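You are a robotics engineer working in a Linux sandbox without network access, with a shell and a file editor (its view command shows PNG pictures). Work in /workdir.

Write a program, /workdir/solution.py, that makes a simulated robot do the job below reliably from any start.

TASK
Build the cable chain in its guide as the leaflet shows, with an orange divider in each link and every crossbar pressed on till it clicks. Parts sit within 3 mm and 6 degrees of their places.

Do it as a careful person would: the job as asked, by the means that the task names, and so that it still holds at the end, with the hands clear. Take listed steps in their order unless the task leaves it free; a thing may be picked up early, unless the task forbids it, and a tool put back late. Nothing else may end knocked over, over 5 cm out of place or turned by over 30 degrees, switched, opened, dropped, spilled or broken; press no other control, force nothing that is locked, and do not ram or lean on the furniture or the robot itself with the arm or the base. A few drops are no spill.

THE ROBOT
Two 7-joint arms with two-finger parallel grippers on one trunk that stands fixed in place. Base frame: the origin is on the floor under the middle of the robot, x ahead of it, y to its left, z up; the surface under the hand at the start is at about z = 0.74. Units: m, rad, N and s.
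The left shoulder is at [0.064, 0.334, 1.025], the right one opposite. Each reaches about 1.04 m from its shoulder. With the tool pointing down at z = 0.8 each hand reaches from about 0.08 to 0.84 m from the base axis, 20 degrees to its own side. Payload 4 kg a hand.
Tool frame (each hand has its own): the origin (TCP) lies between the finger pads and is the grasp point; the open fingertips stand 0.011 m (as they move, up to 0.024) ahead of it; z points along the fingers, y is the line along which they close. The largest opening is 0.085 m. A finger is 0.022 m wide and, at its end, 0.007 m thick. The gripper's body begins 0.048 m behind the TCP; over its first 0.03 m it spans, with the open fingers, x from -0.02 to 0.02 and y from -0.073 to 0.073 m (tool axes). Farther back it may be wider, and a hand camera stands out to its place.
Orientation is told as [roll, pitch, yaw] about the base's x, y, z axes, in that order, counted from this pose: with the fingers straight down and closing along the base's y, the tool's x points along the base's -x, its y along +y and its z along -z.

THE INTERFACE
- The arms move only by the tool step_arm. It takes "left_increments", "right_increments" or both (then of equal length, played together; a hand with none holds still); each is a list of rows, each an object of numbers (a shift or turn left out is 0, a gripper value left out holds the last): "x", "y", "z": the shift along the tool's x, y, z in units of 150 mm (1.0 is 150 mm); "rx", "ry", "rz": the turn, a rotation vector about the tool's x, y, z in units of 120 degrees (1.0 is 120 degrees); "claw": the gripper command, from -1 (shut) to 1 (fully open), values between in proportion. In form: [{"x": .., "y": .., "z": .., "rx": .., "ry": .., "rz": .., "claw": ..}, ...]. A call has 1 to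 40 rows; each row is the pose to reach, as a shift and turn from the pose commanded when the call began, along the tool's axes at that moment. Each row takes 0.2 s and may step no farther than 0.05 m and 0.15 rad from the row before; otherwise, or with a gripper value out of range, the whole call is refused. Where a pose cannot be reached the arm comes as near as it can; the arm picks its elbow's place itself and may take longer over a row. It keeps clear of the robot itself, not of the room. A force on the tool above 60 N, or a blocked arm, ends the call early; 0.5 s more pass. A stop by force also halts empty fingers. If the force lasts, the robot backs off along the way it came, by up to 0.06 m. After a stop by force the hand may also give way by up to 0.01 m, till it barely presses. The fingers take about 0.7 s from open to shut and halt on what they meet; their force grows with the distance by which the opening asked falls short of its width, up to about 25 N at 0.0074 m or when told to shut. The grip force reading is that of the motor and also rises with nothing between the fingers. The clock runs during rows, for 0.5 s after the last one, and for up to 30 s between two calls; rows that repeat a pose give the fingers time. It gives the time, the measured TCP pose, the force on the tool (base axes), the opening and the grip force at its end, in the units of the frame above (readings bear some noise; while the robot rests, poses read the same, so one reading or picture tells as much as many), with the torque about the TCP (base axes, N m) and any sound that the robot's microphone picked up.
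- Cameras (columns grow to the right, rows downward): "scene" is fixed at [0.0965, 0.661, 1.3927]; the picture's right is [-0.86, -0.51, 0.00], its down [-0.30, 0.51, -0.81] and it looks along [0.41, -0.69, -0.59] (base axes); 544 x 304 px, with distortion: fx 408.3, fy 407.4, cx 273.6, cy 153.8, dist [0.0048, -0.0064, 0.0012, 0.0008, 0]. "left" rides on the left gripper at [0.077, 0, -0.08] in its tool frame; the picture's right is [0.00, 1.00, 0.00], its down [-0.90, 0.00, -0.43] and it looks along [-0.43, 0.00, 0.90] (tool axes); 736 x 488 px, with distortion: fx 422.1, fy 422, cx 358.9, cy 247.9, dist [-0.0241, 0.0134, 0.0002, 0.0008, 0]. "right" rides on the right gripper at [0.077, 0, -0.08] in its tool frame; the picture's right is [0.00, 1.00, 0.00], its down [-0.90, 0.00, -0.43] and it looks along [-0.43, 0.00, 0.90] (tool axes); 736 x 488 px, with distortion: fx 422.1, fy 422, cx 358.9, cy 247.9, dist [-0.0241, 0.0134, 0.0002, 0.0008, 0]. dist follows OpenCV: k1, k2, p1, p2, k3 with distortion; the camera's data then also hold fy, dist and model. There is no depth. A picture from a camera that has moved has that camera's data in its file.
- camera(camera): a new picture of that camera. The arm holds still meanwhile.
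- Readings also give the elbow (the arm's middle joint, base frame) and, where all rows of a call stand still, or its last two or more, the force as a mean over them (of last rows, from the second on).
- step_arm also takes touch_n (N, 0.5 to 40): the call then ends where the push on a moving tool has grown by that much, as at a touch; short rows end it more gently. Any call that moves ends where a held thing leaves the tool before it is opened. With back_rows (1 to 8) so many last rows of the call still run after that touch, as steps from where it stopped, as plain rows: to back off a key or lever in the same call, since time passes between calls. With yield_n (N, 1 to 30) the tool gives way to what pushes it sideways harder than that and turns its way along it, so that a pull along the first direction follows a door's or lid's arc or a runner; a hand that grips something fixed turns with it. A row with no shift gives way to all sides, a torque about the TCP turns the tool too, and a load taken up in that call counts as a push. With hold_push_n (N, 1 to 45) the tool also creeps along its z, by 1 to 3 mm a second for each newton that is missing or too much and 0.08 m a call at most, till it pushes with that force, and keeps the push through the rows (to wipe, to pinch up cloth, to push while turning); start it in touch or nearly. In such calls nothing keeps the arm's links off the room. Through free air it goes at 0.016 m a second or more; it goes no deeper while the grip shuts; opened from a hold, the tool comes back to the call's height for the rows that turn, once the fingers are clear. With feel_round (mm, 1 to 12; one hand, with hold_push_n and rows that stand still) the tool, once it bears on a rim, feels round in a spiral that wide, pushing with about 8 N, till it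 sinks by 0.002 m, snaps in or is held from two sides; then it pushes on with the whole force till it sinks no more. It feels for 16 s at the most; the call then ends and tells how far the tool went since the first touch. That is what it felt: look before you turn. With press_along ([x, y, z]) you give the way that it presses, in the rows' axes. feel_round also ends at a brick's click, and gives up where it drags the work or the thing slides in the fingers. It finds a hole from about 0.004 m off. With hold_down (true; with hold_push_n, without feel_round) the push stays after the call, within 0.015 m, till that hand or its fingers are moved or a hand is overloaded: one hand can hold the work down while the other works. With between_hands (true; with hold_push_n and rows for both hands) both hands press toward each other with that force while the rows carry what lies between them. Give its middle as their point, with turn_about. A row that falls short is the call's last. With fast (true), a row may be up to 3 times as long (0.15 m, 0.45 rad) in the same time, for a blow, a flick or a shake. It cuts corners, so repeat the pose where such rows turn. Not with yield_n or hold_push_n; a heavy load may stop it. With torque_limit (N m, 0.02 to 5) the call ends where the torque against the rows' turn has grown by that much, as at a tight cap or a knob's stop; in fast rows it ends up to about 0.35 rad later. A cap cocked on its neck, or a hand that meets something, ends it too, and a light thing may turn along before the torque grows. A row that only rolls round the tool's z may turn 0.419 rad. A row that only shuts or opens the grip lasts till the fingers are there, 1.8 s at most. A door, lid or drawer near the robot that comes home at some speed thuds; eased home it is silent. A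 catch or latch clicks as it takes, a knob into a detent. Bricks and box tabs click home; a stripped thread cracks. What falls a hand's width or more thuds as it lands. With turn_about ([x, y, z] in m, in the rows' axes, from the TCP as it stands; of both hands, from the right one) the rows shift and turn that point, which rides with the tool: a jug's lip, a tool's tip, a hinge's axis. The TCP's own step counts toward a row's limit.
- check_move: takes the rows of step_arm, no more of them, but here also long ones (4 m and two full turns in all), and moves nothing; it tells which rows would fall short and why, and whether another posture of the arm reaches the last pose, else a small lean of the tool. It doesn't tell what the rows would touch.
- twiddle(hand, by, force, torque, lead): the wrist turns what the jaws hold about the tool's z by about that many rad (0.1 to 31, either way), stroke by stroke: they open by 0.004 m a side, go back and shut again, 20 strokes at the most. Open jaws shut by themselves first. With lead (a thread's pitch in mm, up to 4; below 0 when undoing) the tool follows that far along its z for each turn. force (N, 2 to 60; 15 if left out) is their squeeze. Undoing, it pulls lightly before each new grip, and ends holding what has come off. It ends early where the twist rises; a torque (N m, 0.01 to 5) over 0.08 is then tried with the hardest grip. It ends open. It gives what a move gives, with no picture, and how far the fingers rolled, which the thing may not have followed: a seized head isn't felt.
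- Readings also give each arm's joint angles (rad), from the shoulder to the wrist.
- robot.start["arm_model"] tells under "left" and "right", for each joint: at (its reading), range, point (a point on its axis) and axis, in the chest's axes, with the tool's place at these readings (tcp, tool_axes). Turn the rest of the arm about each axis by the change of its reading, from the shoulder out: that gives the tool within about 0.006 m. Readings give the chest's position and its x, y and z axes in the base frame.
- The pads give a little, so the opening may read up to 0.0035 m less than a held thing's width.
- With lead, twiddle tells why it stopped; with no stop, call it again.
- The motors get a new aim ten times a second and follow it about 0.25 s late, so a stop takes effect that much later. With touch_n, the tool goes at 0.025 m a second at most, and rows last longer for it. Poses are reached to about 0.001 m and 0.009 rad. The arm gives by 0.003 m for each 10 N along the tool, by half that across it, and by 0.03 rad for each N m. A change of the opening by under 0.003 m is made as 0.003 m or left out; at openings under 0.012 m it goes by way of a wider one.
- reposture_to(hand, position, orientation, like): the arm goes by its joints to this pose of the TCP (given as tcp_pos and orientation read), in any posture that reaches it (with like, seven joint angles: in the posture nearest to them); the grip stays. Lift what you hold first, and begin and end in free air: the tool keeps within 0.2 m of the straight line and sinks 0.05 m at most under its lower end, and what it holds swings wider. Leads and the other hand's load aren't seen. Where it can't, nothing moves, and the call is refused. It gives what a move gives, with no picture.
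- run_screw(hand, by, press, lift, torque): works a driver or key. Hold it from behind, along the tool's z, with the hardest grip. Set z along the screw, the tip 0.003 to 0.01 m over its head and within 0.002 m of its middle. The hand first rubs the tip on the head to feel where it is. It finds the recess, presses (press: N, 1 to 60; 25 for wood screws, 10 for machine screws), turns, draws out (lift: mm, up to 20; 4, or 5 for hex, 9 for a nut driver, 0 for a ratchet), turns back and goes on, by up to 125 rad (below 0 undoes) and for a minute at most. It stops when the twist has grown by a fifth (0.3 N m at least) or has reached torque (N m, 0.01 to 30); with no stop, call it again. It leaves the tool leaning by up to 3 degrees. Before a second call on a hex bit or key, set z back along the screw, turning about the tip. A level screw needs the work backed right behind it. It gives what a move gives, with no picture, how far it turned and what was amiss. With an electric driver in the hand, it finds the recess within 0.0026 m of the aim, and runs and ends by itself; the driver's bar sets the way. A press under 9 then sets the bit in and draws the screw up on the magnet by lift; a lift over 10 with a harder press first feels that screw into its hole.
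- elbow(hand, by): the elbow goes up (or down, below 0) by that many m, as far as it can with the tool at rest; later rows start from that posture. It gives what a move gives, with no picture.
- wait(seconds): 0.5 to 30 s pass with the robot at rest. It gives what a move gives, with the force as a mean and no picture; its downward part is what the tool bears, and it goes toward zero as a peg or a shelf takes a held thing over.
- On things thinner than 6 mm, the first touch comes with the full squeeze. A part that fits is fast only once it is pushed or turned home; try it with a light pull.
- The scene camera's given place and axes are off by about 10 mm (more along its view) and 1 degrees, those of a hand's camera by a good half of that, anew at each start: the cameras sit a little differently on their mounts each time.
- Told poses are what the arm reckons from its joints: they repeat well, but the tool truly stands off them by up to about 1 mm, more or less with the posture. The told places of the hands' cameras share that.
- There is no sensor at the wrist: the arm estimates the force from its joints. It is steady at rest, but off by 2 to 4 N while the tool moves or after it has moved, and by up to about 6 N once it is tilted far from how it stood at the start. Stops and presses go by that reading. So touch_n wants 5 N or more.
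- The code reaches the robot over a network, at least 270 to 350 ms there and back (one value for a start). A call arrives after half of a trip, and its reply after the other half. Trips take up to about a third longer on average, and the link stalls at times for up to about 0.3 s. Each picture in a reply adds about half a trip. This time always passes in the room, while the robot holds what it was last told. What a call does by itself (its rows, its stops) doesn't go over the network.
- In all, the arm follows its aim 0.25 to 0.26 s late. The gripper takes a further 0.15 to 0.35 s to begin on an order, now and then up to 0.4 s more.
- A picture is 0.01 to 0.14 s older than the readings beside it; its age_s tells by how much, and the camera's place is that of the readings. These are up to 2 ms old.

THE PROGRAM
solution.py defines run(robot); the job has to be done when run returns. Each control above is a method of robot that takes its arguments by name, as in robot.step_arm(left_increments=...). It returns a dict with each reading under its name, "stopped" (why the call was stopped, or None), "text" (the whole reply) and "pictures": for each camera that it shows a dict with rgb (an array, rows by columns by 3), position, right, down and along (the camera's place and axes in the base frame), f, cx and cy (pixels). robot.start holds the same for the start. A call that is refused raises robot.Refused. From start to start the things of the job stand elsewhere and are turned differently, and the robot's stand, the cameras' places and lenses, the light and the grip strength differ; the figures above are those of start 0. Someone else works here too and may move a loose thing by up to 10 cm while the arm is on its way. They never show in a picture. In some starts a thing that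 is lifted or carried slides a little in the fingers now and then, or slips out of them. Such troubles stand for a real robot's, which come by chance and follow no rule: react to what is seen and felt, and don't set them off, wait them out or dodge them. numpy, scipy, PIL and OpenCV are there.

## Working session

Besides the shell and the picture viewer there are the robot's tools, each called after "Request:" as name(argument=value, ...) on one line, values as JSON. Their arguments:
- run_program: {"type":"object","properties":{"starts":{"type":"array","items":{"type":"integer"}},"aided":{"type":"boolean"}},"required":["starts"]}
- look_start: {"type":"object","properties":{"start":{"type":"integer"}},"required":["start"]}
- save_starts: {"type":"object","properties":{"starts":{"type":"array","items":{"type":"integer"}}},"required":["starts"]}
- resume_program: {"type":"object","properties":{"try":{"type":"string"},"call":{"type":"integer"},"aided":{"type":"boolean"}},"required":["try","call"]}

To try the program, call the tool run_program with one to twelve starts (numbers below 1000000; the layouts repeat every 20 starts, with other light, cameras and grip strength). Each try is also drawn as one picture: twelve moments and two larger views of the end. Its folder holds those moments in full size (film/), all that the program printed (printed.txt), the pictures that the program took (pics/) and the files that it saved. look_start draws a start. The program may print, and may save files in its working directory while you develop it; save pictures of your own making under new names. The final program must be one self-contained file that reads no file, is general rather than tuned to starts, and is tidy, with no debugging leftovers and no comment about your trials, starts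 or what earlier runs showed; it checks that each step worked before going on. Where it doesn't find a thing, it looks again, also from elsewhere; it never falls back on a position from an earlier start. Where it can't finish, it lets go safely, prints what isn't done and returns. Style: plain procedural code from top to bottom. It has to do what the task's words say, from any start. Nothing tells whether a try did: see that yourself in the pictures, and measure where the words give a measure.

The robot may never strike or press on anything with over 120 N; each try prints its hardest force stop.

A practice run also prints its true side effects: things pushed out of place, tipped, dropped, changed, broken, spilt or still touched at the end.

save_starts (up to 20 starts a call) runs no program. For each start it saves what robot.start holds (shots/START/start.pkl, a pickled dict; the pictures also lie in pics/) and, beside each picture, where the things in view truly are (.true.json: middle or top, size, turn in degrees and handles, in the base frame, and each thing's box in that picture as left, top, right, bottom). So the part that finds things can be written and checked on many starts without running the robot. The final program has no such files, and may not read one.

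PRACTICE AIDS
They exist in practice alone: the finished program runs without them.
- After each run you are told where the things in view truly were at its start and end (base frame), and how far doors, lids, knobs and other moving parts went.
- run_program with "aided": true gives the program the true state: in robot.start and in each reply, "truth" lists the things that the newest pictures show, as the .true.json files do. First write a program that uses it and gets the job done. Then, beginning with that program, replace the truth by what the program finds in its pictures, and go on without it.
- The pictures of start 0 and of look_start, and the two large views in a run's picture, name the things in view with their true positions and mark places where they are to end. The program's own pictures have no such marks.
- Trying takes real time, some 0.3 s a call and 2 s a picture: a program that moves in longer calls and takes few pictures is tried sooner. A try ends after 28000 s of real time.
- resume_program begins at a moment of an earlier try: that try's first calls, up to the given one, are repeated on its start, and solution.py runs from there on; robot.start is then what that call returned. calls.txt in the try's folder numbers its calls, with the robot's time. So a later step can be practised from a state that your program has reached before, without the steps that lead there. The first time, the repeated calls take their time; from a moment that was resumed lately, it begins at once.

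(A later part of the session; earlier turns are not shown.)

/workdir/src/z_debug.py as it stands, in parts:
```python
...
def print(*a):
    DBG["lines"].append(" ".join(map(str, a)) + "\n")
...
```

Request:
run_program(starts=[2000,2001,2002,2003,2004,2005,2006,2007,2008,2009])

```text
start 2000: the program ran to its end; ended at 1574 s after 597 calls; force stops 0; side effects: none; picture: runs/030_start2000/film.png
truly, at the start (base frame, m): chain link middle [0.363, 0.195, 0.757], turned 132.0 degrees; divider middle [0.351, -0.282, 0.763], turned -88.0 degrees; chain link middle [0.363, 0.075, 0.757], turned 166.0 degrees; divider middle [0.393, -0.281, 0.763], turned -88.0 degrees; chain link middle [0.375, -0.011, 0.757], turned 175.0 degrees; divider middle [0.435, -0.28, 0.763], turned -88.0 degrees; chain link middle [0.336, -0.105, 0.757], turned 18.0 degrees; divider middle [0.477, -0.279, 0.763], turned -88.0 degrees; chain link middle [0.374, -0.2, 0.757], turned -179.0 degrees; divider middle [0.519, -0.278, 0.763], turned -88.0 degrees; end bracket middle [0.591, 0.291, 0.757], turned 142.0 degrees; crossbar middle [0.273, -0.245, 0.747], turned 1.0 degrees; crossbar middle [0.468, -0.383, 0.747], turned -87.0 degrees; crossbar middle [0.619, -0.299, 0.747], turned 36.0 degrees; crossbar middle [0.352, -0.397, 0.747], turned -161.0 degrees; crossbar middle [0.586, -0.372, 0.747], turned -111.0 degrees
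truly, at the end (base frame, m): chain link middle [0.503, 0.112, 0.761], turned -90.0 degrees; divider middle [0.504, -0.14, 0.763], turned -90.0 degrees; chain link middle [0.503, 0.056, 0.761], turned -90.0 degrees; divider middle [0.504, -0.085, 0.763], turned -89.0 degrees; chain link middle [0.503, -0.001, 0.761], turned -90.0 degrees; divider middle [0.503, -0.029, 0.763], turned -91.0 degrees; chain link middle [0.504, -0.056, 0.761], turned -90.0 degrees; divider middle [0.503, 0.028, 0.763], turned -90.0 degrees; chain link middle [0.504, -0.112, 0.761], turned -90.0 degrees; divider middle [0.503, 0.084, 0.763], turned -90.0 degrees; end bracket middle [0.503, -0.162, 0.761], turned -90.0 degrees; crossbar middle [0.503, 0.084, 0.776], turned -90.0 degrees; crossbar middle [0.504, -0.084, 0.776], turned -90.0 degrees; crossbar middle [0.503, 0.028, 0.776], turned 90.0 degrees; crossbar middle [0.503, -0.14, 0.776], turned -90.0 degrees; crossbar middle [0.503, -0.029, 0.776], turned -90.0 degrees
divider 5: the right arm was stopped: stopped in row 5 (right hand): the held thing left the tool; the commanded pose is now the measured one
divider 5: the right arm was stopped: stopped in row 7 (right hand): the held thing left the tool; the commanded pose is now the measured one
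divider 5: the divider is no longer where it was
The chain is built.

start 2001: the program ran to its end; ended at 2053 s after 713 calls; force stops 0; side effects: none; picture: runs/030_start2001/film.png
truly, at the start (base frame, m): chain link middle [0.528, 0.176, 0.757], turned 133.0 degrees; divider middle [0.506, -0.388, 0.763], turned -88.0 degrees; chain link middle [0.785, 0.081, 0.757], turned -79.0 degrees; divider middle [0.548, -0.387, 0.763], turned -88.0 degrees; chain link middle [0.526, -0.151, 0.757], turned 50.0 degrees; divider middle [0.59, -0.385, 0.763], turned -88.0 degrees; chain link middle [0.527, -0.022, 0.757], turned -163.0 degrees; divider middle [0.632, -0.384, 0.763], turned -88.0 degrees; chain link middle [0.561, -0.271, 0.757], turned -18.0 degrees; divider middle [0.674, -0.382, 0.763], turned -88.0 degrees; end bracket middle [0.698, 0.246, 0.757], turned -160.0 degrees; crossbar middle [0.567, -0.463, 0.747], turned 86.0 degrees; crossbar middle [0.473, -0.529, 0.747], turned -165.0 degrees; crossbar middle [0.737, -0.406, 0.747], turned -157.0 degrees; crossbar middle [0.653, -0.275, 0.748], turned -19.0 degrees; crossbar middle [0.9, -0.517, 0.747], turned 54.0 degrees
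truly, at the end (base frame, m): chain link middle [0.703, 0.012, 0.761], turned -90.0 degrees; chain link middle [0.704, -0.044, 0.761], turned -90.0 degrees; chain link middle [0.704, -0.099, 0.761], turned -90.0 degrees; divider middle [0.704, -0.016, 0.763], turned -90.0 degrees; crossbar middle [0.704, -0.072, 0.776], turned 90.0 degrees; crossbar middle [0.704, -0.016, 0.776], turned 90.0 degrees; brown mailer right front ear middle [0.512, 0.52, 0.741], turned to -0.0 degrees (shut 90.0, open 0.0); oak sample middle [0.558, 0.34, 0.748], turned -4.0 degrees; brown mailer right inner wall middle [0.598, 0.444, 0.741], turned to 0.0 degrees (shut 90.0, open 0.0); brown mailer right wall top middle [0.598, 0.477, 0.741], turned to 0.0 degrees (shut 90.0, open 0.0); brown mailer right outer wall middle [0.598, 0.511, 0.741], turned to -0.0 degrees (shut 90.0, open 0.0); brown mailer front wall middle [0.511, 0.635, 0.741], turned to 0.0 degrees (shut 90.0, open 0.0)
truly, parts that move: brown mailer right front ear turns from 90 (shut) to 0 (open) degrees: -0 at the start, -0 to -0 on the way, -0 at the end; brown mailer right inner wall turns from 90 (shut) to 0 (open) degrees: 0 at the start, 0 to 0 on the way, 0 at the end; brown mailer right wall top turns from 90 (shut) to 0 (open) degrees: 0 at the start, 0 to 0 on the way, 0 at the end; brown mailer right outer wall turns from 90 (shut) to 0 (open) degrees: -0 at the start, -0 to -0 on the way, -0 at the end; brown mailer front wall turns from 90 (shut) to 0 (open) degrees: 0 at the start, 0 to 0 on the way, 0 at the end
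link 1: the right arm was stopped: stopped in row 7 (right hand): the held thing left the tool; the commanded pose is now the measured one
link 1: the left arm was stopped: stopped in row 7 (left hand): the held thing left the tool; the commanded pose is now the measured one
crossbar 2: the right arm was stopped: stopped in row 17 (right hand): the held thing left the tool; the commanded pose is now the measured one
Stopped: no crossbar can be reached.
Not done: crossbar 5

start 2002: the program ran to its end; ended at 1026 s after 401 calls; force stops 0; side effects: none; picture: runs/030_start2002/film.png
truly, at the start (base frame, m): chain link middle [0.408, 0.205, 0.757], turned -69.0 degrees; divider middle [0.503, -0.317, 0.763], turned -77.0 degrees; chain link middle [0.431, 0.088, 0.757], turned -3.0 degrees; divider middle [0.544, -0.307, 0.763], turned -77.0 degrees; chain link middle [0.436, -0.007, 0.757], turned -176.0 degrees; divider middle [0.585, -0.297, 0.763], turned -77.0 degrees; chain link middle [0.472, -0.095, 0.757], turned 168.0 degrees; divider middle [0.626, -0.288, 0.763], turned -77.0 degrees; chain link middle [0.409, -0.232, 0.757], turned 160.0 degrees; divider middle [0.667, -0.278, 0.763], turned -77.0 degrees; end bracket middle [0.516, 0.18, 0.757], turned 96.0 degrees; crossbar middle [0.399, -0.397, 0.747], turned -137.0 degrees; crossbar middle [0.619, -0.398, 0.747], turned 50.0 degrees; crossbar middle [0.661, -0.201, 0.748], turned -123.0 degrees; crossbar middle [0.771, -0.399, 0.747], turned 103.0 degrees; crossbar middle [0.467, -0.416, 0.747], turned -14.0 degrees
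truly, at the end (base frame, m): chain link middle [0.603, 0.112, 0.761], turned -90.0 degrees; divider middle [0.604, -0.141, 0.763], turned -90.0 degrees; chain link middle [0.604, 0.056, 0.761], turned -90.0 degrees; divider middle [0.603, -0.085, 0.763], turned -90.0 degrees; chain link middle [0.604, 0.0, 0.761], turned -90.0 degrees; divider middle [0.604, -0.029, 0.763], turned -90.0 degrees; chain link middle [0.604, -0.056, 0.761], turned -90.0 degrees; divider middle [0.603, 0.028, 0.763], turned -90.0 degrees; chain link middle [0.604, -0.112, 0.761], turned -90.0 degrees; divider middle [0.603, 0.084, 0.763], turned -91.0 degrees; end bracket middle [0.603, -0.163, 0.761], turned -90.0 degrees; crossbar middle [0.604, 0.028, 0.776], turned -90.0 degrees; crossbar middle [0.604, -0.028, 0.776], turned 90.0 degrees; crossbar middle [0.603, 0.084, 0.776], turned -90.0 degrees; crossbar middle [0.603, -0.084, 0.776], turned 90.0 degrees; crossbar middle [0.603, -0.14, 0.776], turned 90.0 degrees
link 2: the link is no longer where it was
The chain is built.

start 2003: the program ran to its end; ended at 1019 s after 393 calls; force stops 0; side effects: none; picture: runs/030_start2003/film.png
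truly, at the start (base frame, m): chain link middle [0.562, 0.287, 0.757], turned -180.0 degrees; divider middle [0.398, -0.283, 0.763], turned -101.0 degrees; chain link middle [0.584, 0.043, 0.757], turned 95.0 degrees; divider middle [0.439, -0.292, 0.763], turned -101.0 degrees; chain link middle [0.403, 0.109, 0.757], turned 178.0 degrees; divider middle [0.48, -0.3, 0.763], turned -101.0 degrees; chain link middle [0.378, 0.016, 0.757], turned 5.0 degrees; divider middle [0.521, -0.308, 0.763], turned -101.0 degrees; chain link middle [0.398, -0.407, 0.757], turned -88.0 degrees; divider middle [0.562, -0.317, 0.763], turned -101.0 degrees; end bracket middle [0.394, 0.24, 0.757], turned -161.0 degrees; crossbar middle [0.29, -0.394, 0.747], turned 105.0 degrees; crossbar middle [0.659, -0.352, 0.747], turned 155.0 degrees; crossbar middle [0.423, -0.072, 0.747], turned -156.0 degrees; crossbar middle [0.314, -0.106, 0.747], turned 66.0 degrees; crossbar middle [0.565, -0.402, 0.747], turned 82.0 degrees
truly, at the end (base frame, m): chain link middle [0.503, 0.112, 0.761], turned -90.0 degrees; divider middle [0.504, 0.084, 0.763], turned -90.0 degrees; chain link middle [0.504, -0.001, 0.761], turned -90.0 degrees; divider middle [0.504, 0.028, 0.763], turned -90.0 degrees; chain link middle [0.503, 0.056, 0.761], turned -90.0 degrees; divider middle [0.504, -0.028, 0.763], turned -90.0 degrees; chain link middle [0.504, -0.057, 0.761], turned -90.0 degrees; divider middle [0.504, -0.085, 0.763], turned -90.0 degrees; chain link middle [0.504, -0.113, 0.761], turned -90.0 degrees; divider middle [0.504, -0.141, 0.763], turned -90.0 degrees; end bracket middle [0.504, -0.163, 0.761], turned -90.0 degrees; crossbar middle [0.504, -0.141, 0.776], turned -90.0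 degrees; crossbar middle [0.504, -0.029, 0.776], turned 90.0 degrees; crossbar middle [0.503, 0.084, 0.776], turned -90.0 degrees; crossbar middle [0.503, 0.028, 0.776], turned 90.0 degrees; crossbar middle [0.504, -0.085, 0.776], turned 90.0 degrees
end bracket 1: the left arm was stopped: stopped in row 8 (left hand): the held thing left the tool; the commanded pose is now the measured one
The chain is built.

start 2004: the program ran to its end; ended at 999 s after 386 calls; force stops 0; side effects: none; picture: runs/030_start2004/film.png
truly, at the start (base frame, m): chain link middle [0.488, 0.13, 0.757], turned 122.0 degrees; divider middle [0.503, -0.323, 0.763], turned -95.0 degrees; chain link middle [0.512, -0.157, 0.757], turned -78.0 degrees; divider middle [0.544, -0.326, 0.763], turned -95.0 degrees; chain link middle [0.549, -0.033, 0.757], turned -3.0 degrees; divider middle [0.586, -0.33, 0.763], turned -95.0 degrees; chain link middle [0.429, -0.146, 0.757], turned -92.0 degrees; divider middle [0.628, -0.333, 0.763], turned -95.0 degrees; chain link middle [0.496, -0.256, 0.757], turned -178.0 degrees; divider middle [0.67, -0.337, 0.763], turned -95.0 degrees; end bracket middle [0.689, 0.199, 0.757], turned -4.0 degrees; crossbar middle [0.427, -0.353, 0.747], turned 23.0 degrees; crossbar middle [0.581, -0.209, 0.747], turned -168.0 degrees; crossbar middle [0.532, -0.477, 0.747], turned -157.0 degrees; crossbar middle [0.823, -0.471, 0.747], turned -63.0 degrees; crossbar middle [0.651, -0.425, 0.747], turned 129.0 degrees
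truly, at the end (base frame, m): chain link middle [0.653, 0.062, 0.761], turned -90.0 degrees; chain link middle [0.654, -0.105, 0.761], turned -90.0 degrees; chain link middle [0.654, 0.007, 0.761], turned -90.0 degrees; divider middle [0.654, -0.077, 0.763], turned -90.0 degrees; chain link middle [0.654, -0.049, 0.761], turned -90.0 degrees; chain link middle [0.654, -0.161, 0.761], turned -90.0 degrees; end bracket middle [0.654, -0.21, 0.761], turned -90.0 degrees; crossbar middle [0.654, -0.021, 0.776], turned 90.0 degrees; crossbar middle [0.653, 0.034, 0.776], turned -90.0 degrees; crossbar middle [0.654, -0.189, 0.776], turned -90.0 degrees; crossbar middle [0.654, -0.133, 0.776], turned -90.0 degrees; crossbar middle [0.654, -0.077, 0.776], turned 90.0 degrees; oak sample middle [0.508, 0.39, 0.748], turned -4.0 degrees; brown mailer right inner wall middle [0.548, 0.494, 0.741], turned to 0.0 degrees (shut 90.0, open 0.0); brown mailer right front ear middle [0.462, 0.57, 0.741], turned to -0.0 degrees (shut 90.0, open 0.0); brown mailer right wall top middle [0.548, 0.527, 0.741], turned to 0.0 degrees (shut 90.0, open 0.0)
truly, parts that move: brown mailer right inner wall turns from 90 (shut) to 0 (open) degrees: 0 at the start, 0 to 0 on the way, 0 at the end; brown mailer right front ear turns from 90 (shut) to 0 (open) degrees: -0 at the start, -0 to -0 on the way, -0 at the end; brown mailer right wall top turns from 90 (shut) to 0 (open) degrees: 0 at the start, 0 to 0 on the way, 0 at the end
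link 3: the link is not in the fingers
The chain is built.

start 2005: the program ran to its end; ended at 1213 s after 479 calls; force stops 0; side effects: none; picture: runs/030_start2005/film.png
truly, at the start (base frame, m): chain link middle [0.529, 0.082, 0.757], turned 100.0 degrees; divider middle [0.517, -0.272, 0.763], turned -87.0 degrees; chain link middle [0.567, 0.276, 0.757], turned 77.0 degrees; divider middle [0.559, -0.27, 0.763], turned -87.0 degrees; chain link middle [0.502, -0.024, 0.757], turned 174.0 degrees; divider middle [0.601, -0.268, 0.763], turned -87.0 degrees; chain link middle [0.472, -0.132, 0.757], turned 132.0 degrees; divider middle [0.643, -0.266, 0.763], turned -87.0 degrees; chain link middle [0.72, 0.04, 0.757], turned 99.0 degrees; divider middle [0.685, -0.264, 0.763], turned -87.0 degrees; end bracket middle [0.779, 0.255, 0.757], turned -151.0 degrees; crossbar middle [0.62, -0.353, 0.747], turned 68.0 degrees; crossbar middle [0.448, -0.294, 0.747], turned 21.0 degrees; crossbar middle [0.482, -0.399, 0.747], turned -33.0 degrees; crossbar middle [0.745, -0.398, 0.747], turned -52.0 degrees; crossbar middle [0.735, -0.187, 0.747], turned 162.0 degrees
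truly, at the end (base frame, m): chain link middle [0.654, 0.001, 0.761], turned -90.0 degrees; chain link middle [0.654, 0.057, 0.761], turned -90.0 degrees; divider middle [0.654, -0.082, 0.763], turned -90.0 degrees; chain link middle [0.654, -0.055, 0.761], turned -90.0 degrees; divider middle [0.654, -0.027, 0.763], turned -90.0 degrees; chain link middle [0.654, -0.11, 0.761], turned -90.0 degrees; divider middle [0.654, 0.029, 0.763], turned -90.0 degrees; chain link middle [0.653, 0.113, 0.761], turned -90.0 degrees; divider middle [0.654, 0.085, 0.763], turned 90.0 degrees; end bracket middle [0.654, -0.16, 0.761], turned -90.0 degrees; crossbar middle [0.654, -0.027, 0.776], turned 90.0 degrees; crossbar middle [0.654, 0.029, 0.776], turned 90.0 degrees; crossbar middle [0.654, -0.138, 0.776], turned -90.0 degrees; crossbar middle [0.654, -0.083, 0.776], turned -90.0 degrees; crossbar middle [0.653, 0.085, 0.776], turned -90.0 degrees; oak sample middle [0.508, 0.44, 0.748], turned -4.0 degrees
truly, parts that move: brown mailer right inner wall turns from 90 (shut) to 0 (open) degrees: 0 at the start, 0 to 0 on the way, 0 at the end; brown mailer right wall top turns from 90 (shut) to 0 (open) degrees: 0 at the start, 0 to 0 on the way, 0 at the end; brown mailer right front ear turns from 90 (shut) to 0 (open) degrees: -0 at the start, -0 to -0 on the way, -0 at the end
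link 3: the link is no longer where it was
end bracket 1: the end bracket is no longer where it was
divider 1: the divider has slipped
The chain is built.

start 2006: the program ran to its end; ended at 870 s after 359 calls; force stops 0; side effects: none; picture: runs/030_start2006/film.png
truly, at the start (base frame, m): chain link middle [0.415, 0.139, 0.757], turned -36.0 degrees; divider middle [0.463, -0.346, 0.763], turned -82.0 degrees; chain link middle [0.443, 0.27, 0.757], turned 107.0 degrees; divider middle [0.505, -0.34, 0.763], turned -82.0 degrees; chain link middle [0.419, -0.027, 0.757], turned 124.0 degrees; divider middle [0.547, -0.334, 0.763], turned -82.0 degrees; chain link middle [0.463, -0.162, 0.757], turned 91.0 degrees; divider middle [0.588, -0.329, 0.763], turned -82.0 degrees; chain link middle [0.363, -0.257, 0.757], turned -162.0 degrees; divider middle [0.63, -0.323, 0.763], turned -82.0 degrees; end bracket middle [0.62, 0.245, 0.757], turned 35.0 degrees; crossbar middle [0.348, -0.342, 0.747], turned -55.0 degrees; crossbar middle [0.495, -0.417, 0.747], turned -122.0 degrees; crossbar middle [0.654, -0.415, 0.747], turned 142.0 degrees; crossbar middle [0.557, -0.484, 0.747], turned -112.0 degrees; crossbar middle [0.633, -0.158, 0.747], turned 92.0 degrees
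truly, at the end (base frame, m): chain link middle [0.553, 0.007, 0.761], turned -90.0 degrees; divider middle [0.553, -0.189, 0.763], turned -90.0 degrees; chain link middle [0.553, 0.063, 0.761], turned -90.0 degrees; divider middle [0.553, -0.132, 0.763], turned -91.0 degrees; chain link middle [0.553, -0.049, 0.761], turned -90.0 degrees; divider middle [0.553, -0.077, 0.763], turned -90.0 degrees; chain link middle [0.553, -0.105, 0.761], turned -90.0 degrees; divider middle [0.553, -0.021, 0.763], turned -90.0 degrees; chain link middle [0.552, -0.161, 0.761], turned -90.0 degrees; end bracket middle [0.552, -0.211, 0.761], turned -90.0 degrees; crossbar middle [0.553, -0.021, 0.776], turned -90.0 degrees; crossbar middle [0.553, -0.133, 0.776], turned -90.0 degrees; crossbar middle [0.553, -0.077, 0.776], turned 90.0 degrees; crossbar middle [0.552, -0.189, 0.776], turned -90.0 degrees; crossbar middle [0.553, 0.035, 0.776], turned 90.0 degrees; oak sample middle [0.408, 0.39, 0.748], turned -4.0 degrees
truly, parts that move: brown mailer right inner wall turns from 90 (shut) to 0 (open) degrees: 0 at the start, 0 to 0 on the way, 0 at the end; brown mailer right wall top turns from 90 (shut) to 0 (open) degrees: 0 at the start, 0 to 0 on the way, 0 at the end
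divider 2: the right arm was stopped: stopped in row 5 (right hand): the held thing left the tool; the commanded pose is now the measured one
The chain is built.

start 2007: the program ran to its end; ended at 759 s after 320 calls; force stops 0; side effects: none; picture: runs/030_start2007/film.png
truly, at the start (base frame, m): chain link middle [0.584, 0.159, 0.757], turned 103.0 degrees; divider middle [0.434, -0.374, 0.763], turned -92.0 degrees; chain link middle [0.45, -0.043, 0.757], turned 136.0 degrees; divider middle [0.476, -0.376, 0.763], turned -92.0 degrees; chain link middle [0.464, 0.076, 0.757], turned -153.0 degrees; divider middle [0.518, -0.378, 0.763], turned -92.0 degrees; chain link middle [0.467, -0.179, 0.757], turned -30.0 degrees; divider middle [0.56, -0.379, 0.763], turned -92.0 degrees; chain link middle [0.471, -0.276, 0.757], turned -179.0 degrees; divider middle [0.602, -0.381, 0.763], turned -92.0 degrees; end bracket middle [0.703, 0.14, 0.757], turned -75.0 degrees; crossbar middle [0.438, -0.501, 0.747], turned -142.0 degrees; crossbar middle [0.721, -0.314, 0.747], turned 33.0 degrees; crossbar middle [0.531, -0.461, 0.747], turned 145.0 degrees; crossbar middle [0.585, -0.109, 0.747], turned -175.0 degrees; crossbar middle [0.653, -0.454, 0.747], turned -104.0 degrees
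truly, at the end (base frame, m): chain link middle [0.654, -0.099, 0.761], turned -90.0 degrees; divider middle [0.654, -0.071, 0.763], turned -90.0 degrees; chain link middle [0.654, -0.043, 0.761], turned -90.0 degrees; divider middle [0.654, -0.127, 0.763], turned -90.0 degrees; chain link middle [0.654, -0.155, 0.761], turned -90.0 degrees; divider middle [0.654, -0.184, 0.763], turned -90.0 degrees; chain link middle [0.654, -0.211, 0.761], turned -90.0 degrees; divider middle [0.654, -0.24, 0.763], turned -90.0 degrees; end bracket middle [0.654, -0.261, 0.761], turned -90.0 degrees; crossbar middle [0.654, -0.239, 0.776], turned -90.0 degrees; crossbar middle [0.654, -0.071, 0.776], turned 90.0 degrees; crossbar middle [0.654, -0.183, 0.776], turned 91.0 degrees; crossbar middle [0.654, -0.127, 0.776], turned -90.0 degrees; oak sample middle [0.508, 0.34, 0.748], turned -4.0 degrees; divider rest middle [0.518, -0.378, 0.748], turned -92.0 degrees; walnut sample middle [0.648, 0.34, 0.748], turned 3.0 degrees
The chain is built.

start 2008: the program ran to its end; ended at 1368 s after 534 calls; force stops 0; side effects: none; picture: runs/030_start2008/film.png
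truly, at the start (base frame, m): chain link middle [0.507, 0.196, 0.757], turned 56.0 degrees; divider middle [0.493, -0.322, 0.763], turned -90.0 degrees; chain link middle [0.536, 0.04, 0.757], turned 3.0 degrees; divider middle [0.535, -0.322, 0.763], turned -90.0 degrees; chain link middle [0.5, -0.052, 0.757], turned -174.0 degrees; divider middle [0.577, -0.322, 0.763], turned -90.0 degrees; chain link middle [0.509, -0.154, 0.757], turned -175.0 degrees; divider middle [0.619, -0.323, 0.763], turned -90.0 degrees; chain link middle [0.557, -0.256, 0.757], turned 179.0 degrees; divider middle [0.661, -0.323, 0.763], turned -90.0 degrees; end bracket middle [0.621, 0.212, 0.757], turned -122.0 degrees; crossbar middle [0.672, -0.386, 0.747], turned -126.0 degrees; crossbar middle [0.824, -0.361, 0.747], turned 130.0 degrees; crossbar middle [0.429, -0.336, 0.747], turned -21.0 degrees; crossbar middle [0.571, -0.401, 0.747], turned -178.0 degrees; crossbar middle [0.762, -0.316, 0.747], turned -162.0 degrees
truly, at the end (base frame, m): chain link middle [0.653, 0.062, 0.761], turned -90.0 degrees; divider middle [0.654, 0.034, 0.763], turned -89.0 degrees; chain link middle [0.653, 0.006, 0.761], turned -90.0 degrees; chain link middle [0.654, -0.05, 0.761], turned -90.0 degrees; divider middle [0.653, -0.078, 0.763], turned -90.0 degrees; chain link middle [0.654, -0.106, 0.761], turned -90.0 degrees; chain link middle [0.654, -0.162, 0.761], turned -90.0 degrees; end bracket middle [0.653, -0.212, 0.761], turned -90.0 degrees; crossbar middle [0.653, -0.134, 0.776], turned -90.0 degrees; crossbar middle [0.653, -0.078, 0.776], turned -90.0 degrees; crossbar middle [0.653, -0.022, 0.776], turned -90.0 degrees; crossbar middle [0.654, -0.19, 0.776], turned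 -90.0 degrees; crossbar middle [0.654, 0.034, 0.776], turned -90.0 degrees; oak sample middle [0.508, 0.39, 0.748], turned -4.0 degrees; brown mailer right inner wall middle [0.548, 0.494, 0.741], turned to 0.0 degrees (shut 90.0, open 0.0); brown mailer right front ear middle [0.462, 0.57, 0.741], turned to -0.0 degrees (shut 90.0, open 0.0)
truly, parts that move: brown mailer right inner wall turns from 90 (shut) to 0 (open) degrees: 0 at the start, 0 to 0 on the way, 0 at the end; brown mailer right front ear turns from 90 (shut) to 0 (open) degrees: -0 at the start, -0 to -0 on the way, -0 at the end; brown mailer right wall top turns from 90 (shut) to 0 (open) degrees: 0 at the start, 0 to 0 on the way, 0 at the end
divider 5: the right arm was stopped: stopped in row 5 (right hand): the held thing left the tool; the commanded pose is now the measured one
divider 5: the divider is no longer where it was
crossbar 5: the crossbar is not in the fingers
The chain is built.

start 2009: the program ran to its end; ended at 1115 s after 446 calls; force stops 0; side effects: none; picture: runs/030_start2009/film.png
truly, at the start (base frame, m): chain link middle [0.45, 0.241, 0.757], turned -37.0 degrees; divider middle [0.463, -0.274, 0.763], turned -88.0 degrees; chain link middle [0.484, 0.08, 0.757], turned 148.0 degrees; divider middle [0.505, -0.273, 0.763], turned -88.0 degrees; chain link middle [0.463, -0.015, 0.757], turned 178.0 degrees; divider middle [0.547, -0.271, 0.763], turned -88.0 degrees; chain link middle [0.397, -0.102, 0.757], turned 170.0 degrees; divider middle [0.589, -0.269, 0.763], turned -88.0 degrees; chain link middle [0.465, -0.202, 0.757], turned 178.0 degrees; divider middle [0.631, -0.268, 0.763], turned -88.0 degrees; end bracket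 middle [0.702, 0.325, 0.757], turned 167.0 degrees; crossbar middle [0.375, -0.197, 0.747], turned 23.0 degrees; crossbar middle [0.824, -0.412, 0.747], turned 48.0 degrees; crossbar middle [0.486, -0.407, 0.747], turned -62.0 degrees; crossbar middle [0.696, -0.25, 0.747], turned 6.0 degrees; crossbar middle [0.388, -0.35, 0.747], turned -17.0 degrees
truly, at the end (base frame, m): chain link middle [0.603, 0.112, 0.761], turned -90.0 degrees; divider middle [0.604, -0.14, 0.763], turned -90.0 degrees; chain link middle [0.604, 0.056, 0.761], turned -90.0 degrees; divider middle [0.604, -0.084, 0.763], turned -90.0 degrees; chain link middle [0.604, 0.0, 0.761], turned -89.0 degrees; divider middle [0.604, -0.028, 0.763], turned -89.0 degrees; chain link middle [0.604, -0.056, 0.761], turned -90.0 degrees; divider middle [0.604, 0.028, 0.763], turned -89.0 degrees; chain link middle [0.604, -0.112, 0.761], turned -90.0 degrees; divider middle [0.604, 0.084, 0.763], turned -90.0 degrees; end bracket middle [0.604, -0.162, 0.761], turned -90.0 degrees; crossbar middle [0.604, 0.084, 0.776], turned 90.0 degrees; crossbar middle [0.604, -0.14, 0.776], turned 90.0 degrees; crossbar middle [0.604, -0.084, 0.776], turned -90.0 degrees; crossbar middle [0.604, 0.028, 0.776], turned 90.0 degrees; crossbar middle [0.604, -0.028, 0.776], turned -90.0 degrees
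link 2: the left arm was stopped: stopped in row 14 (left hand): the held thing left the tool; the commanded pose is now the measured one
link 3: the left arm was stopped: stopped in row 17 (left hand): the held thing left the tool; the commanded pose is now the measured one
The chain is built.
```

View /workdir/runs/030_start2001/film.png

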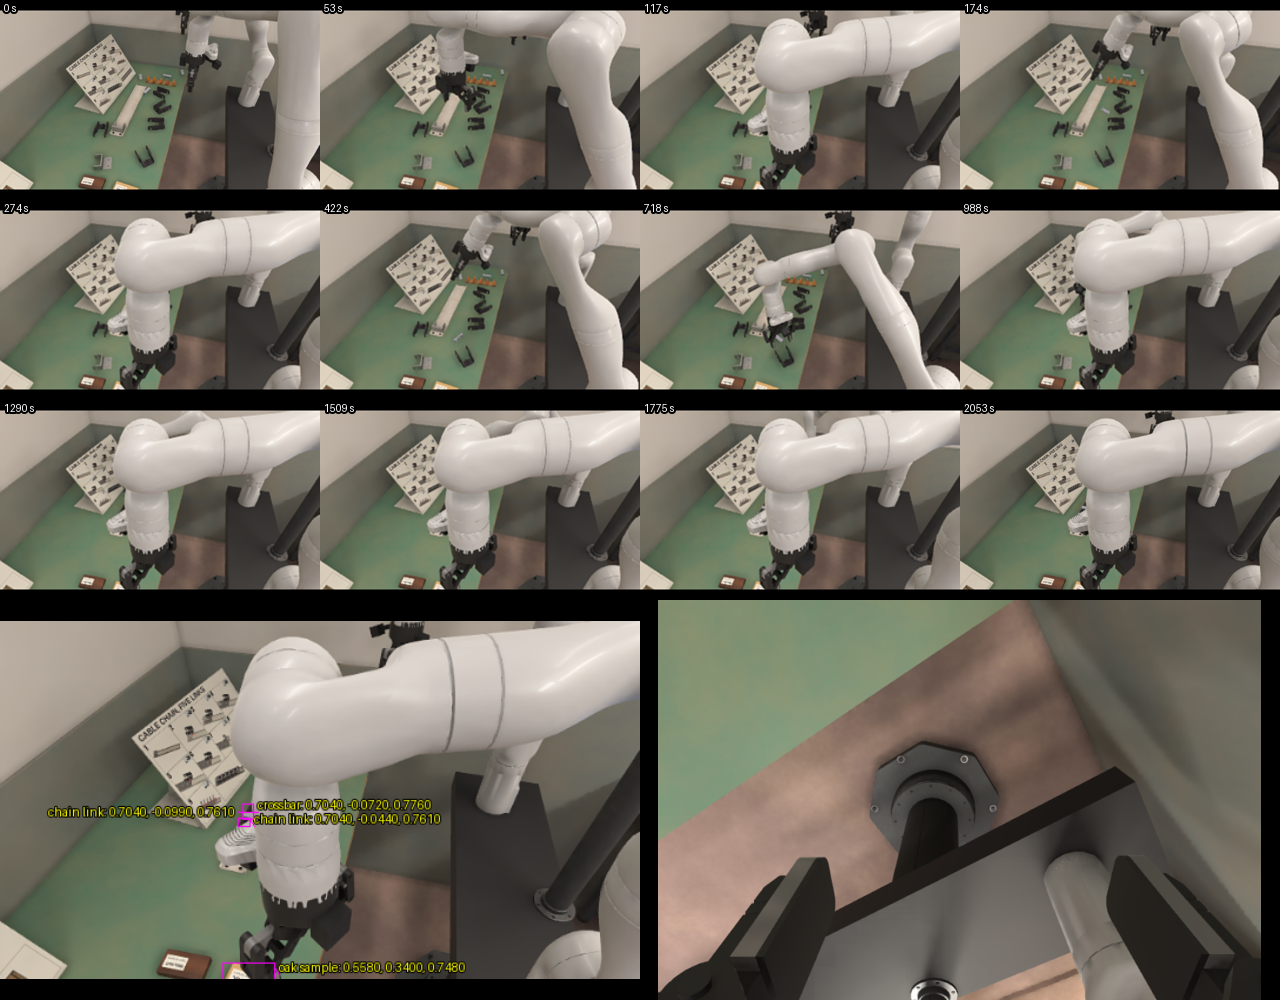

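```bash
cd /workdir; ls runs/030_start2001 runs/030_start2001/pics | head -30; ls runs/030_start2001/pics | wc -l; tail -150 runs/030_start2001/calls.txt | cut -c1-150 | awk '{printf "%s | ", $0} NR%3==0 {print ""}' | tail -55
```

```text
runs/030_start2001:
calls.txt
film
film.png
pics
printed.txt
solution.py

runs/030_start2001/pics:
000_left.json
000_left.png
000_right.json
000_right.png
000_scene.json
000_scene.png
012_left.json
012_left.png
014_left.json
014_left.png
018_left.json
018_left.png
021_left.json
021_left.png
023_left.json
023_left.png
026_left.json
026_left.png
031_right.json
031_right.png
034_right.json
336
564 1628.3 s step_arm | 565 1628.7 s camera | 566 1632.2 s step_arm | 
567 1634.5 s reposture_to | 568 1635.9 s step_arm | 569 1636.3 s camera | 
570 1640.9 s step_arm | 571 1641.2 s camera | 572 1644.8 s step_arm | 
573 1645.1 s camera | 574 1648.4 s step_arm | 575 1648.8 s camera | 
576 1653.5 s step_arm | 577 1655.8 s step_arm | 578 1656.2 s camera | 
579 1660.8 s step_arm | 580 1685.9 s reposture_to | 581 1690.4 s step_arm | 
582 1691.8 s step_arm | 583 1692.2 s camera | 584 1696.1 s step_arm | 
585 1696.5 s camera | 586 1700.3 s step_arm | 587 1700.7 s camera | 
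588 1704.6 s step_arm | 589 1705.0 s camera | 590 1709.7 s step_arm | 
591 1718.6 s reposture_to | 592 1723.0 s step_arm | 593 1725.9 s step_arm | 
594 1726.3 s camera | 595 1727.8 s step_arm | 596 1732.0 s step_arm | 
597 1734.2 s step_arm | 598 1736.2 s step_arm | 599 1740.8 s step_arm | 
600 1742.7 s step_arm | 601 1743.0 s camera | 602 1744.9 s step_arm | 
603 1747.1 s step_arm | 604 1749.0 s step_arm | 605 1750.7 s step_arm | 
606 1752.5 s step_arm | 607 1753.8 s step_arm | 608 1757.8 s step_arm | 
609 1759.1 s step_arm | 610 1760.4 s step_arm | 611 1764.9 s step_arm | 
612 1766.3 s step_arm | 613 1768.7 s reposture_to | 614 1773.0 s step_arm | 
615 1773.3 s camera | 616 1774.9 s step_arm | 617 1779.2 s step_arm | 
618 1781.3 s step_arm | 619 1783.4 s step_arm | 620 1787.8 s step_arm | 
621 1789.0 s step_arm | 622 1789.3 s camera | 623 1791.3 s step_arm | 
624 1793.7 s step_arm | 625 1795.6 s step_arm | 626 1797.3 s step_arm | 
627 1799.2 s step_arm | 628 1800.5 s step_arm | 629 1804.6 s step_arm | 
630 1805.9 s step_arm | 631 1810.4 s step_arm | 632 1811.6 s step_arm | 
633 1812.9 s step_arm | 634 1817.4 s step_arm | 635 1818.9 s step_arm | 
636 1822.6 s reposture_to | 637 1827.2 s step_arm | 638 1827.5 s camera | 
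639 1829.1 s step_arm | 640 1833.3 s step_arm | 641 1835.2 s step_arm | 
642 1837.2 s step_arm | 643 1841.8 s step_arm | 644 1845.9 s step_arm | 
645 1847.3 s step_arm | 646 1849.4 s step_arm | 647 1853.9 s step_arm | 
648 1857.5 s step_arm | 649 1859.8 s reposture_to | 650 1864.3 s step_arm | 
651 1864.7 s camera | 652 1866.2 s step_arm | 653 1870.5 s step_arm | 
654 1872.5 s step_arm | 655 1874.5 s step_arm | 656 1878.4 s step_arm | 
657 1878.7 s camera | 658 1880.6 s step_arm | 659 1882.8 s step_arm | 
660 1884.7 s step_arm | 661 1886.3 s step_arm | 662 1888.2 s step_arm | 
663 1889.4 s step_arm | 664 1893.5 s step_arm | 665 1894.8 s step_arm | 
666 1896.0 s step_arm | 667 1900.7 s step_arm | 668 1918.1 s reposture_to | 
669 1922.8 s step_arm | 670 1927.3 s step_arm | 671 1931.7 s step_arm | 
672 1935.2 s step_arm | 673 1935.5 s camera | 674 1937.0 s step_arm | 
675 1943.2 s step_arm | 676 1946.0 s step_arm | 677 1950.0 s step_arm | 
678 1951.7 s step_arm | 679 1953.6 s step_arm | 680 1958.2 s step_arm | 
681 1962.7 s step_arm | 682 1967.2 s step_arm | 683 1970.7 s step_arm | 
684 1973.0 s reposture_to | 685 1977.5 s step_arm | 686 1977.8 s camera | 
687 1980.5 s step_arm | 688 1980.9 s camera | 689 1985.5 s step_arm | 
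690 1987.8 s step_arm | 691 1988.1 s camera | 692 1991.8 s step_arm | 
693 1992.1 s camera | 694 1994.5 s step_arm | 695 1994.9 s camera | 
696 1999.0 s step_arm | 697 1999.3 s camera | 698 2002.8 s step_arm | 
699 2004.8 s reposture_to | 700 2007.4 s step_arm | 701 2007.8 s camera | 
702 2012.5 s step_arm | 703 2012.9 s camera | 704 2016.3 s step_arm | 
705 2016.7 s camera | 706 2020.0 s step_arm | 707 2020.3 s camera | 
708 2025.1 s step_arm | 709 2027.4 s step_arm | 710 2027.7 s camera | 
711 2032.4 s step_arm | 712 2050.9 s reposture_to | 713 2053.0 s step_arm | 
```

```bash
cd /workdir && ls runs/030_start2001/pics | tail -30 | grep png; python - <<'E'
from PIL import Image
import glob
fs=sorted(glob.glob('/workdir/runs/030_start2001/pics/*.png'))
fs=[f for f in fs if int(f.split('/')[-1][:3])>=668]
sel=[f for f in fs if 'right' in f]
print(sel)
W=Image.new('RGB',(736*2,488*3))
for k,f in enumerate(sel[:6]): W.paste(Image.open(f).rotate(180),(736*(k%2),488*(k//2)))
W.save('/workdir/v/a.png')
E
```

```text
693_right.png
706_right.png
713_right.png
729_right.png
743_left.png
745_left.png
748_left.png
750_left.png
752_left.png
754_left.png
758_right.png
760_right.png
762_right.png
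764_right.png
767_right.png
['/workdir/runs/030_start2001/pics/669_right.png', '/workdir/runs/030_start2001/pics/677_right.png', '/workdir/runs/030_start2001/pics/693_right.png', '/workdir/runs/030_start2001/pics/706_right.png', '/workdir/runs/030_start2001/pics/713_right.png', '/workdir/runs/030_start2001/pics/729_right.png', '/workdir/runs/030_start2001/pics/758_right.png', '/workdir/runs/030_start2001/pics/760_right.png', '/workdir/runs/030_start2001/pics/762_right.png', '/workdir/runs/030_start2001/pics/764_right.png', '/workdir/runs/030_start2001/pics/767_right.png']
```

View /workdir/v/a.png

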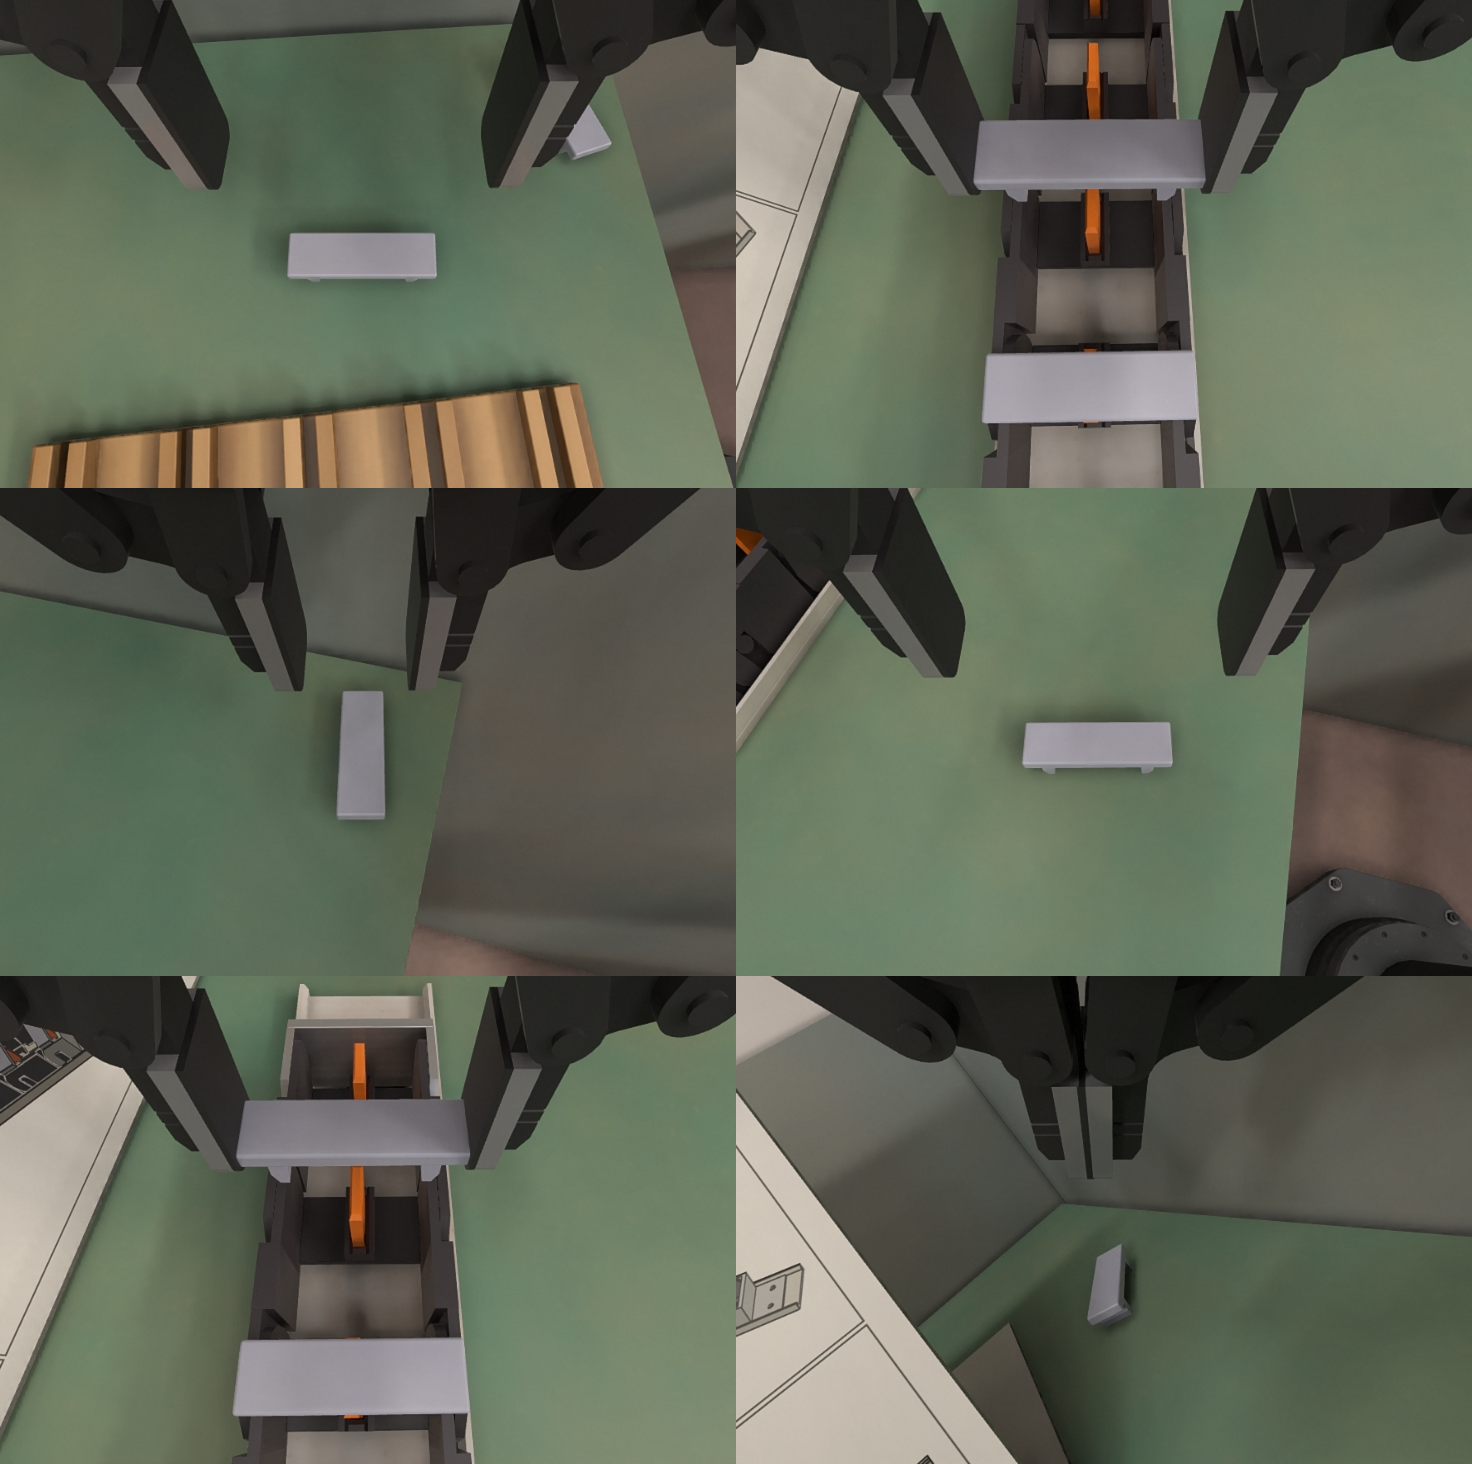

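```bash
cd /workdir && python - <<'E'
from PIL import Image
sel=[f'/workdir/runs/030_start2001/pics/{n}_right.png' for n in (760,762,764,767)]
W=Image.new('RGB',(736*2,488*2))
for k,f in enumerate(sel): W.paste(Image.open(f).rotate(180),(736*(k%2),488*(k//2)))
W.save('/workdir/v/a.png')
E
cat runs/030_start2001/pics/729_right.json | head -50 | tr -d ' \n'; ls runs/030_start2001/film
```

```text
{"position":[0.6944,-0.4578,0.8501],"right":[0.4481,0.704,0.551],"down":[0.054,-0.6365,0.7693],"along":[0.8924,-0.3149,-0.3233],"f":422.1,"cx":358.9,"cy":247.9,"fy":422.0,"dist":[-0.0241,0.0134,0.0002,0.0008,0],"model":"radial","age_s":0.029}00_0s.png
01_53s.png
02_117s.png
03_174s.png
04_274s.png
05_422s.png
06_718s.png
07_988s.png
08_1290s.png
09_1509s.png
10_1775s.png
11_2053s.png
```

View /workdir/v/a.png

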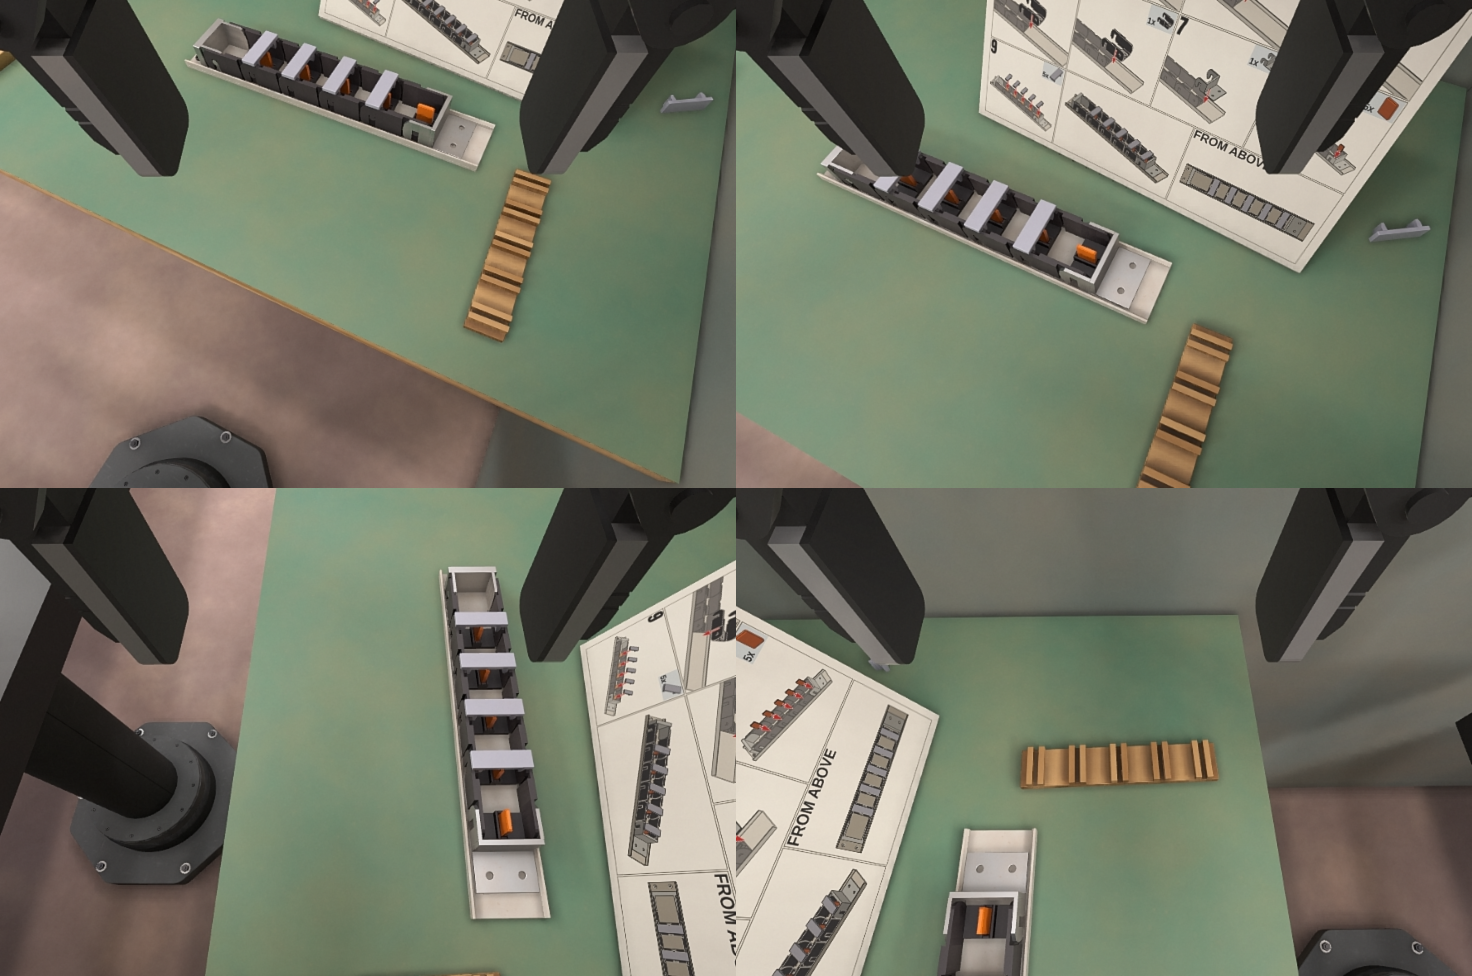

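```bash
cd /workdir && grep -l drag runs/*/full.txt; for f in $(grep -l drag runs/*/full.txt); do echo $f; grep -A9 drag $f | cut -c1-170; done; python - <<'E'
import re
print(open('runs/030_start2001/calls.txt').read().splitlines()[0:3])
E
```

```text
runs/025_start81/full.txt
runs/025_start81/full.txt
== t955 crossbar at [ 0.9  -0.52] right lean 24 drag w0 tilt 0>0 lean>24 to [ 0.83 -0.52]
  #70 spot True [ 0.6  -0.12  0.17] 0.82
   feel 8 short -0.1 off [-0.1   0.22] F [-0.8, 0.2, 2.2]  
   feel 6 short 3.1 off [ 0.5  -0.08] F [-1.8, -0.2, 5.4]  
stock ends at 81 missing ['crossbar'] wall -0.585
  #81 anyhow crossbar 11v 0.84 [0.835, -0.518, 0.747] tilt 0 true off [-1.06 -0.79  0.  ] tilt 0
  #81 anyhow crossbar 11v 0.39 [0.701, -0.312, 0.744] tilt 3 true off [  -2.56 -126.69  -32.25] tilt 0
== t1078 crossbar at [ 0.83 -0.52] right lean -23 askew w18 tilt 0>0 lean>-23 to [0.52 0.  ]
  #82 spot True [ 0.57 -0.64  0.08] 0.93
   feel 8 short -0.8 off [-0.22 -0.26] F [0.1, 0.4, 1.5]  
['1 2.2 s step_arm', '2 10.3 s reposture_to', '3 12.3 s step_arm']
```

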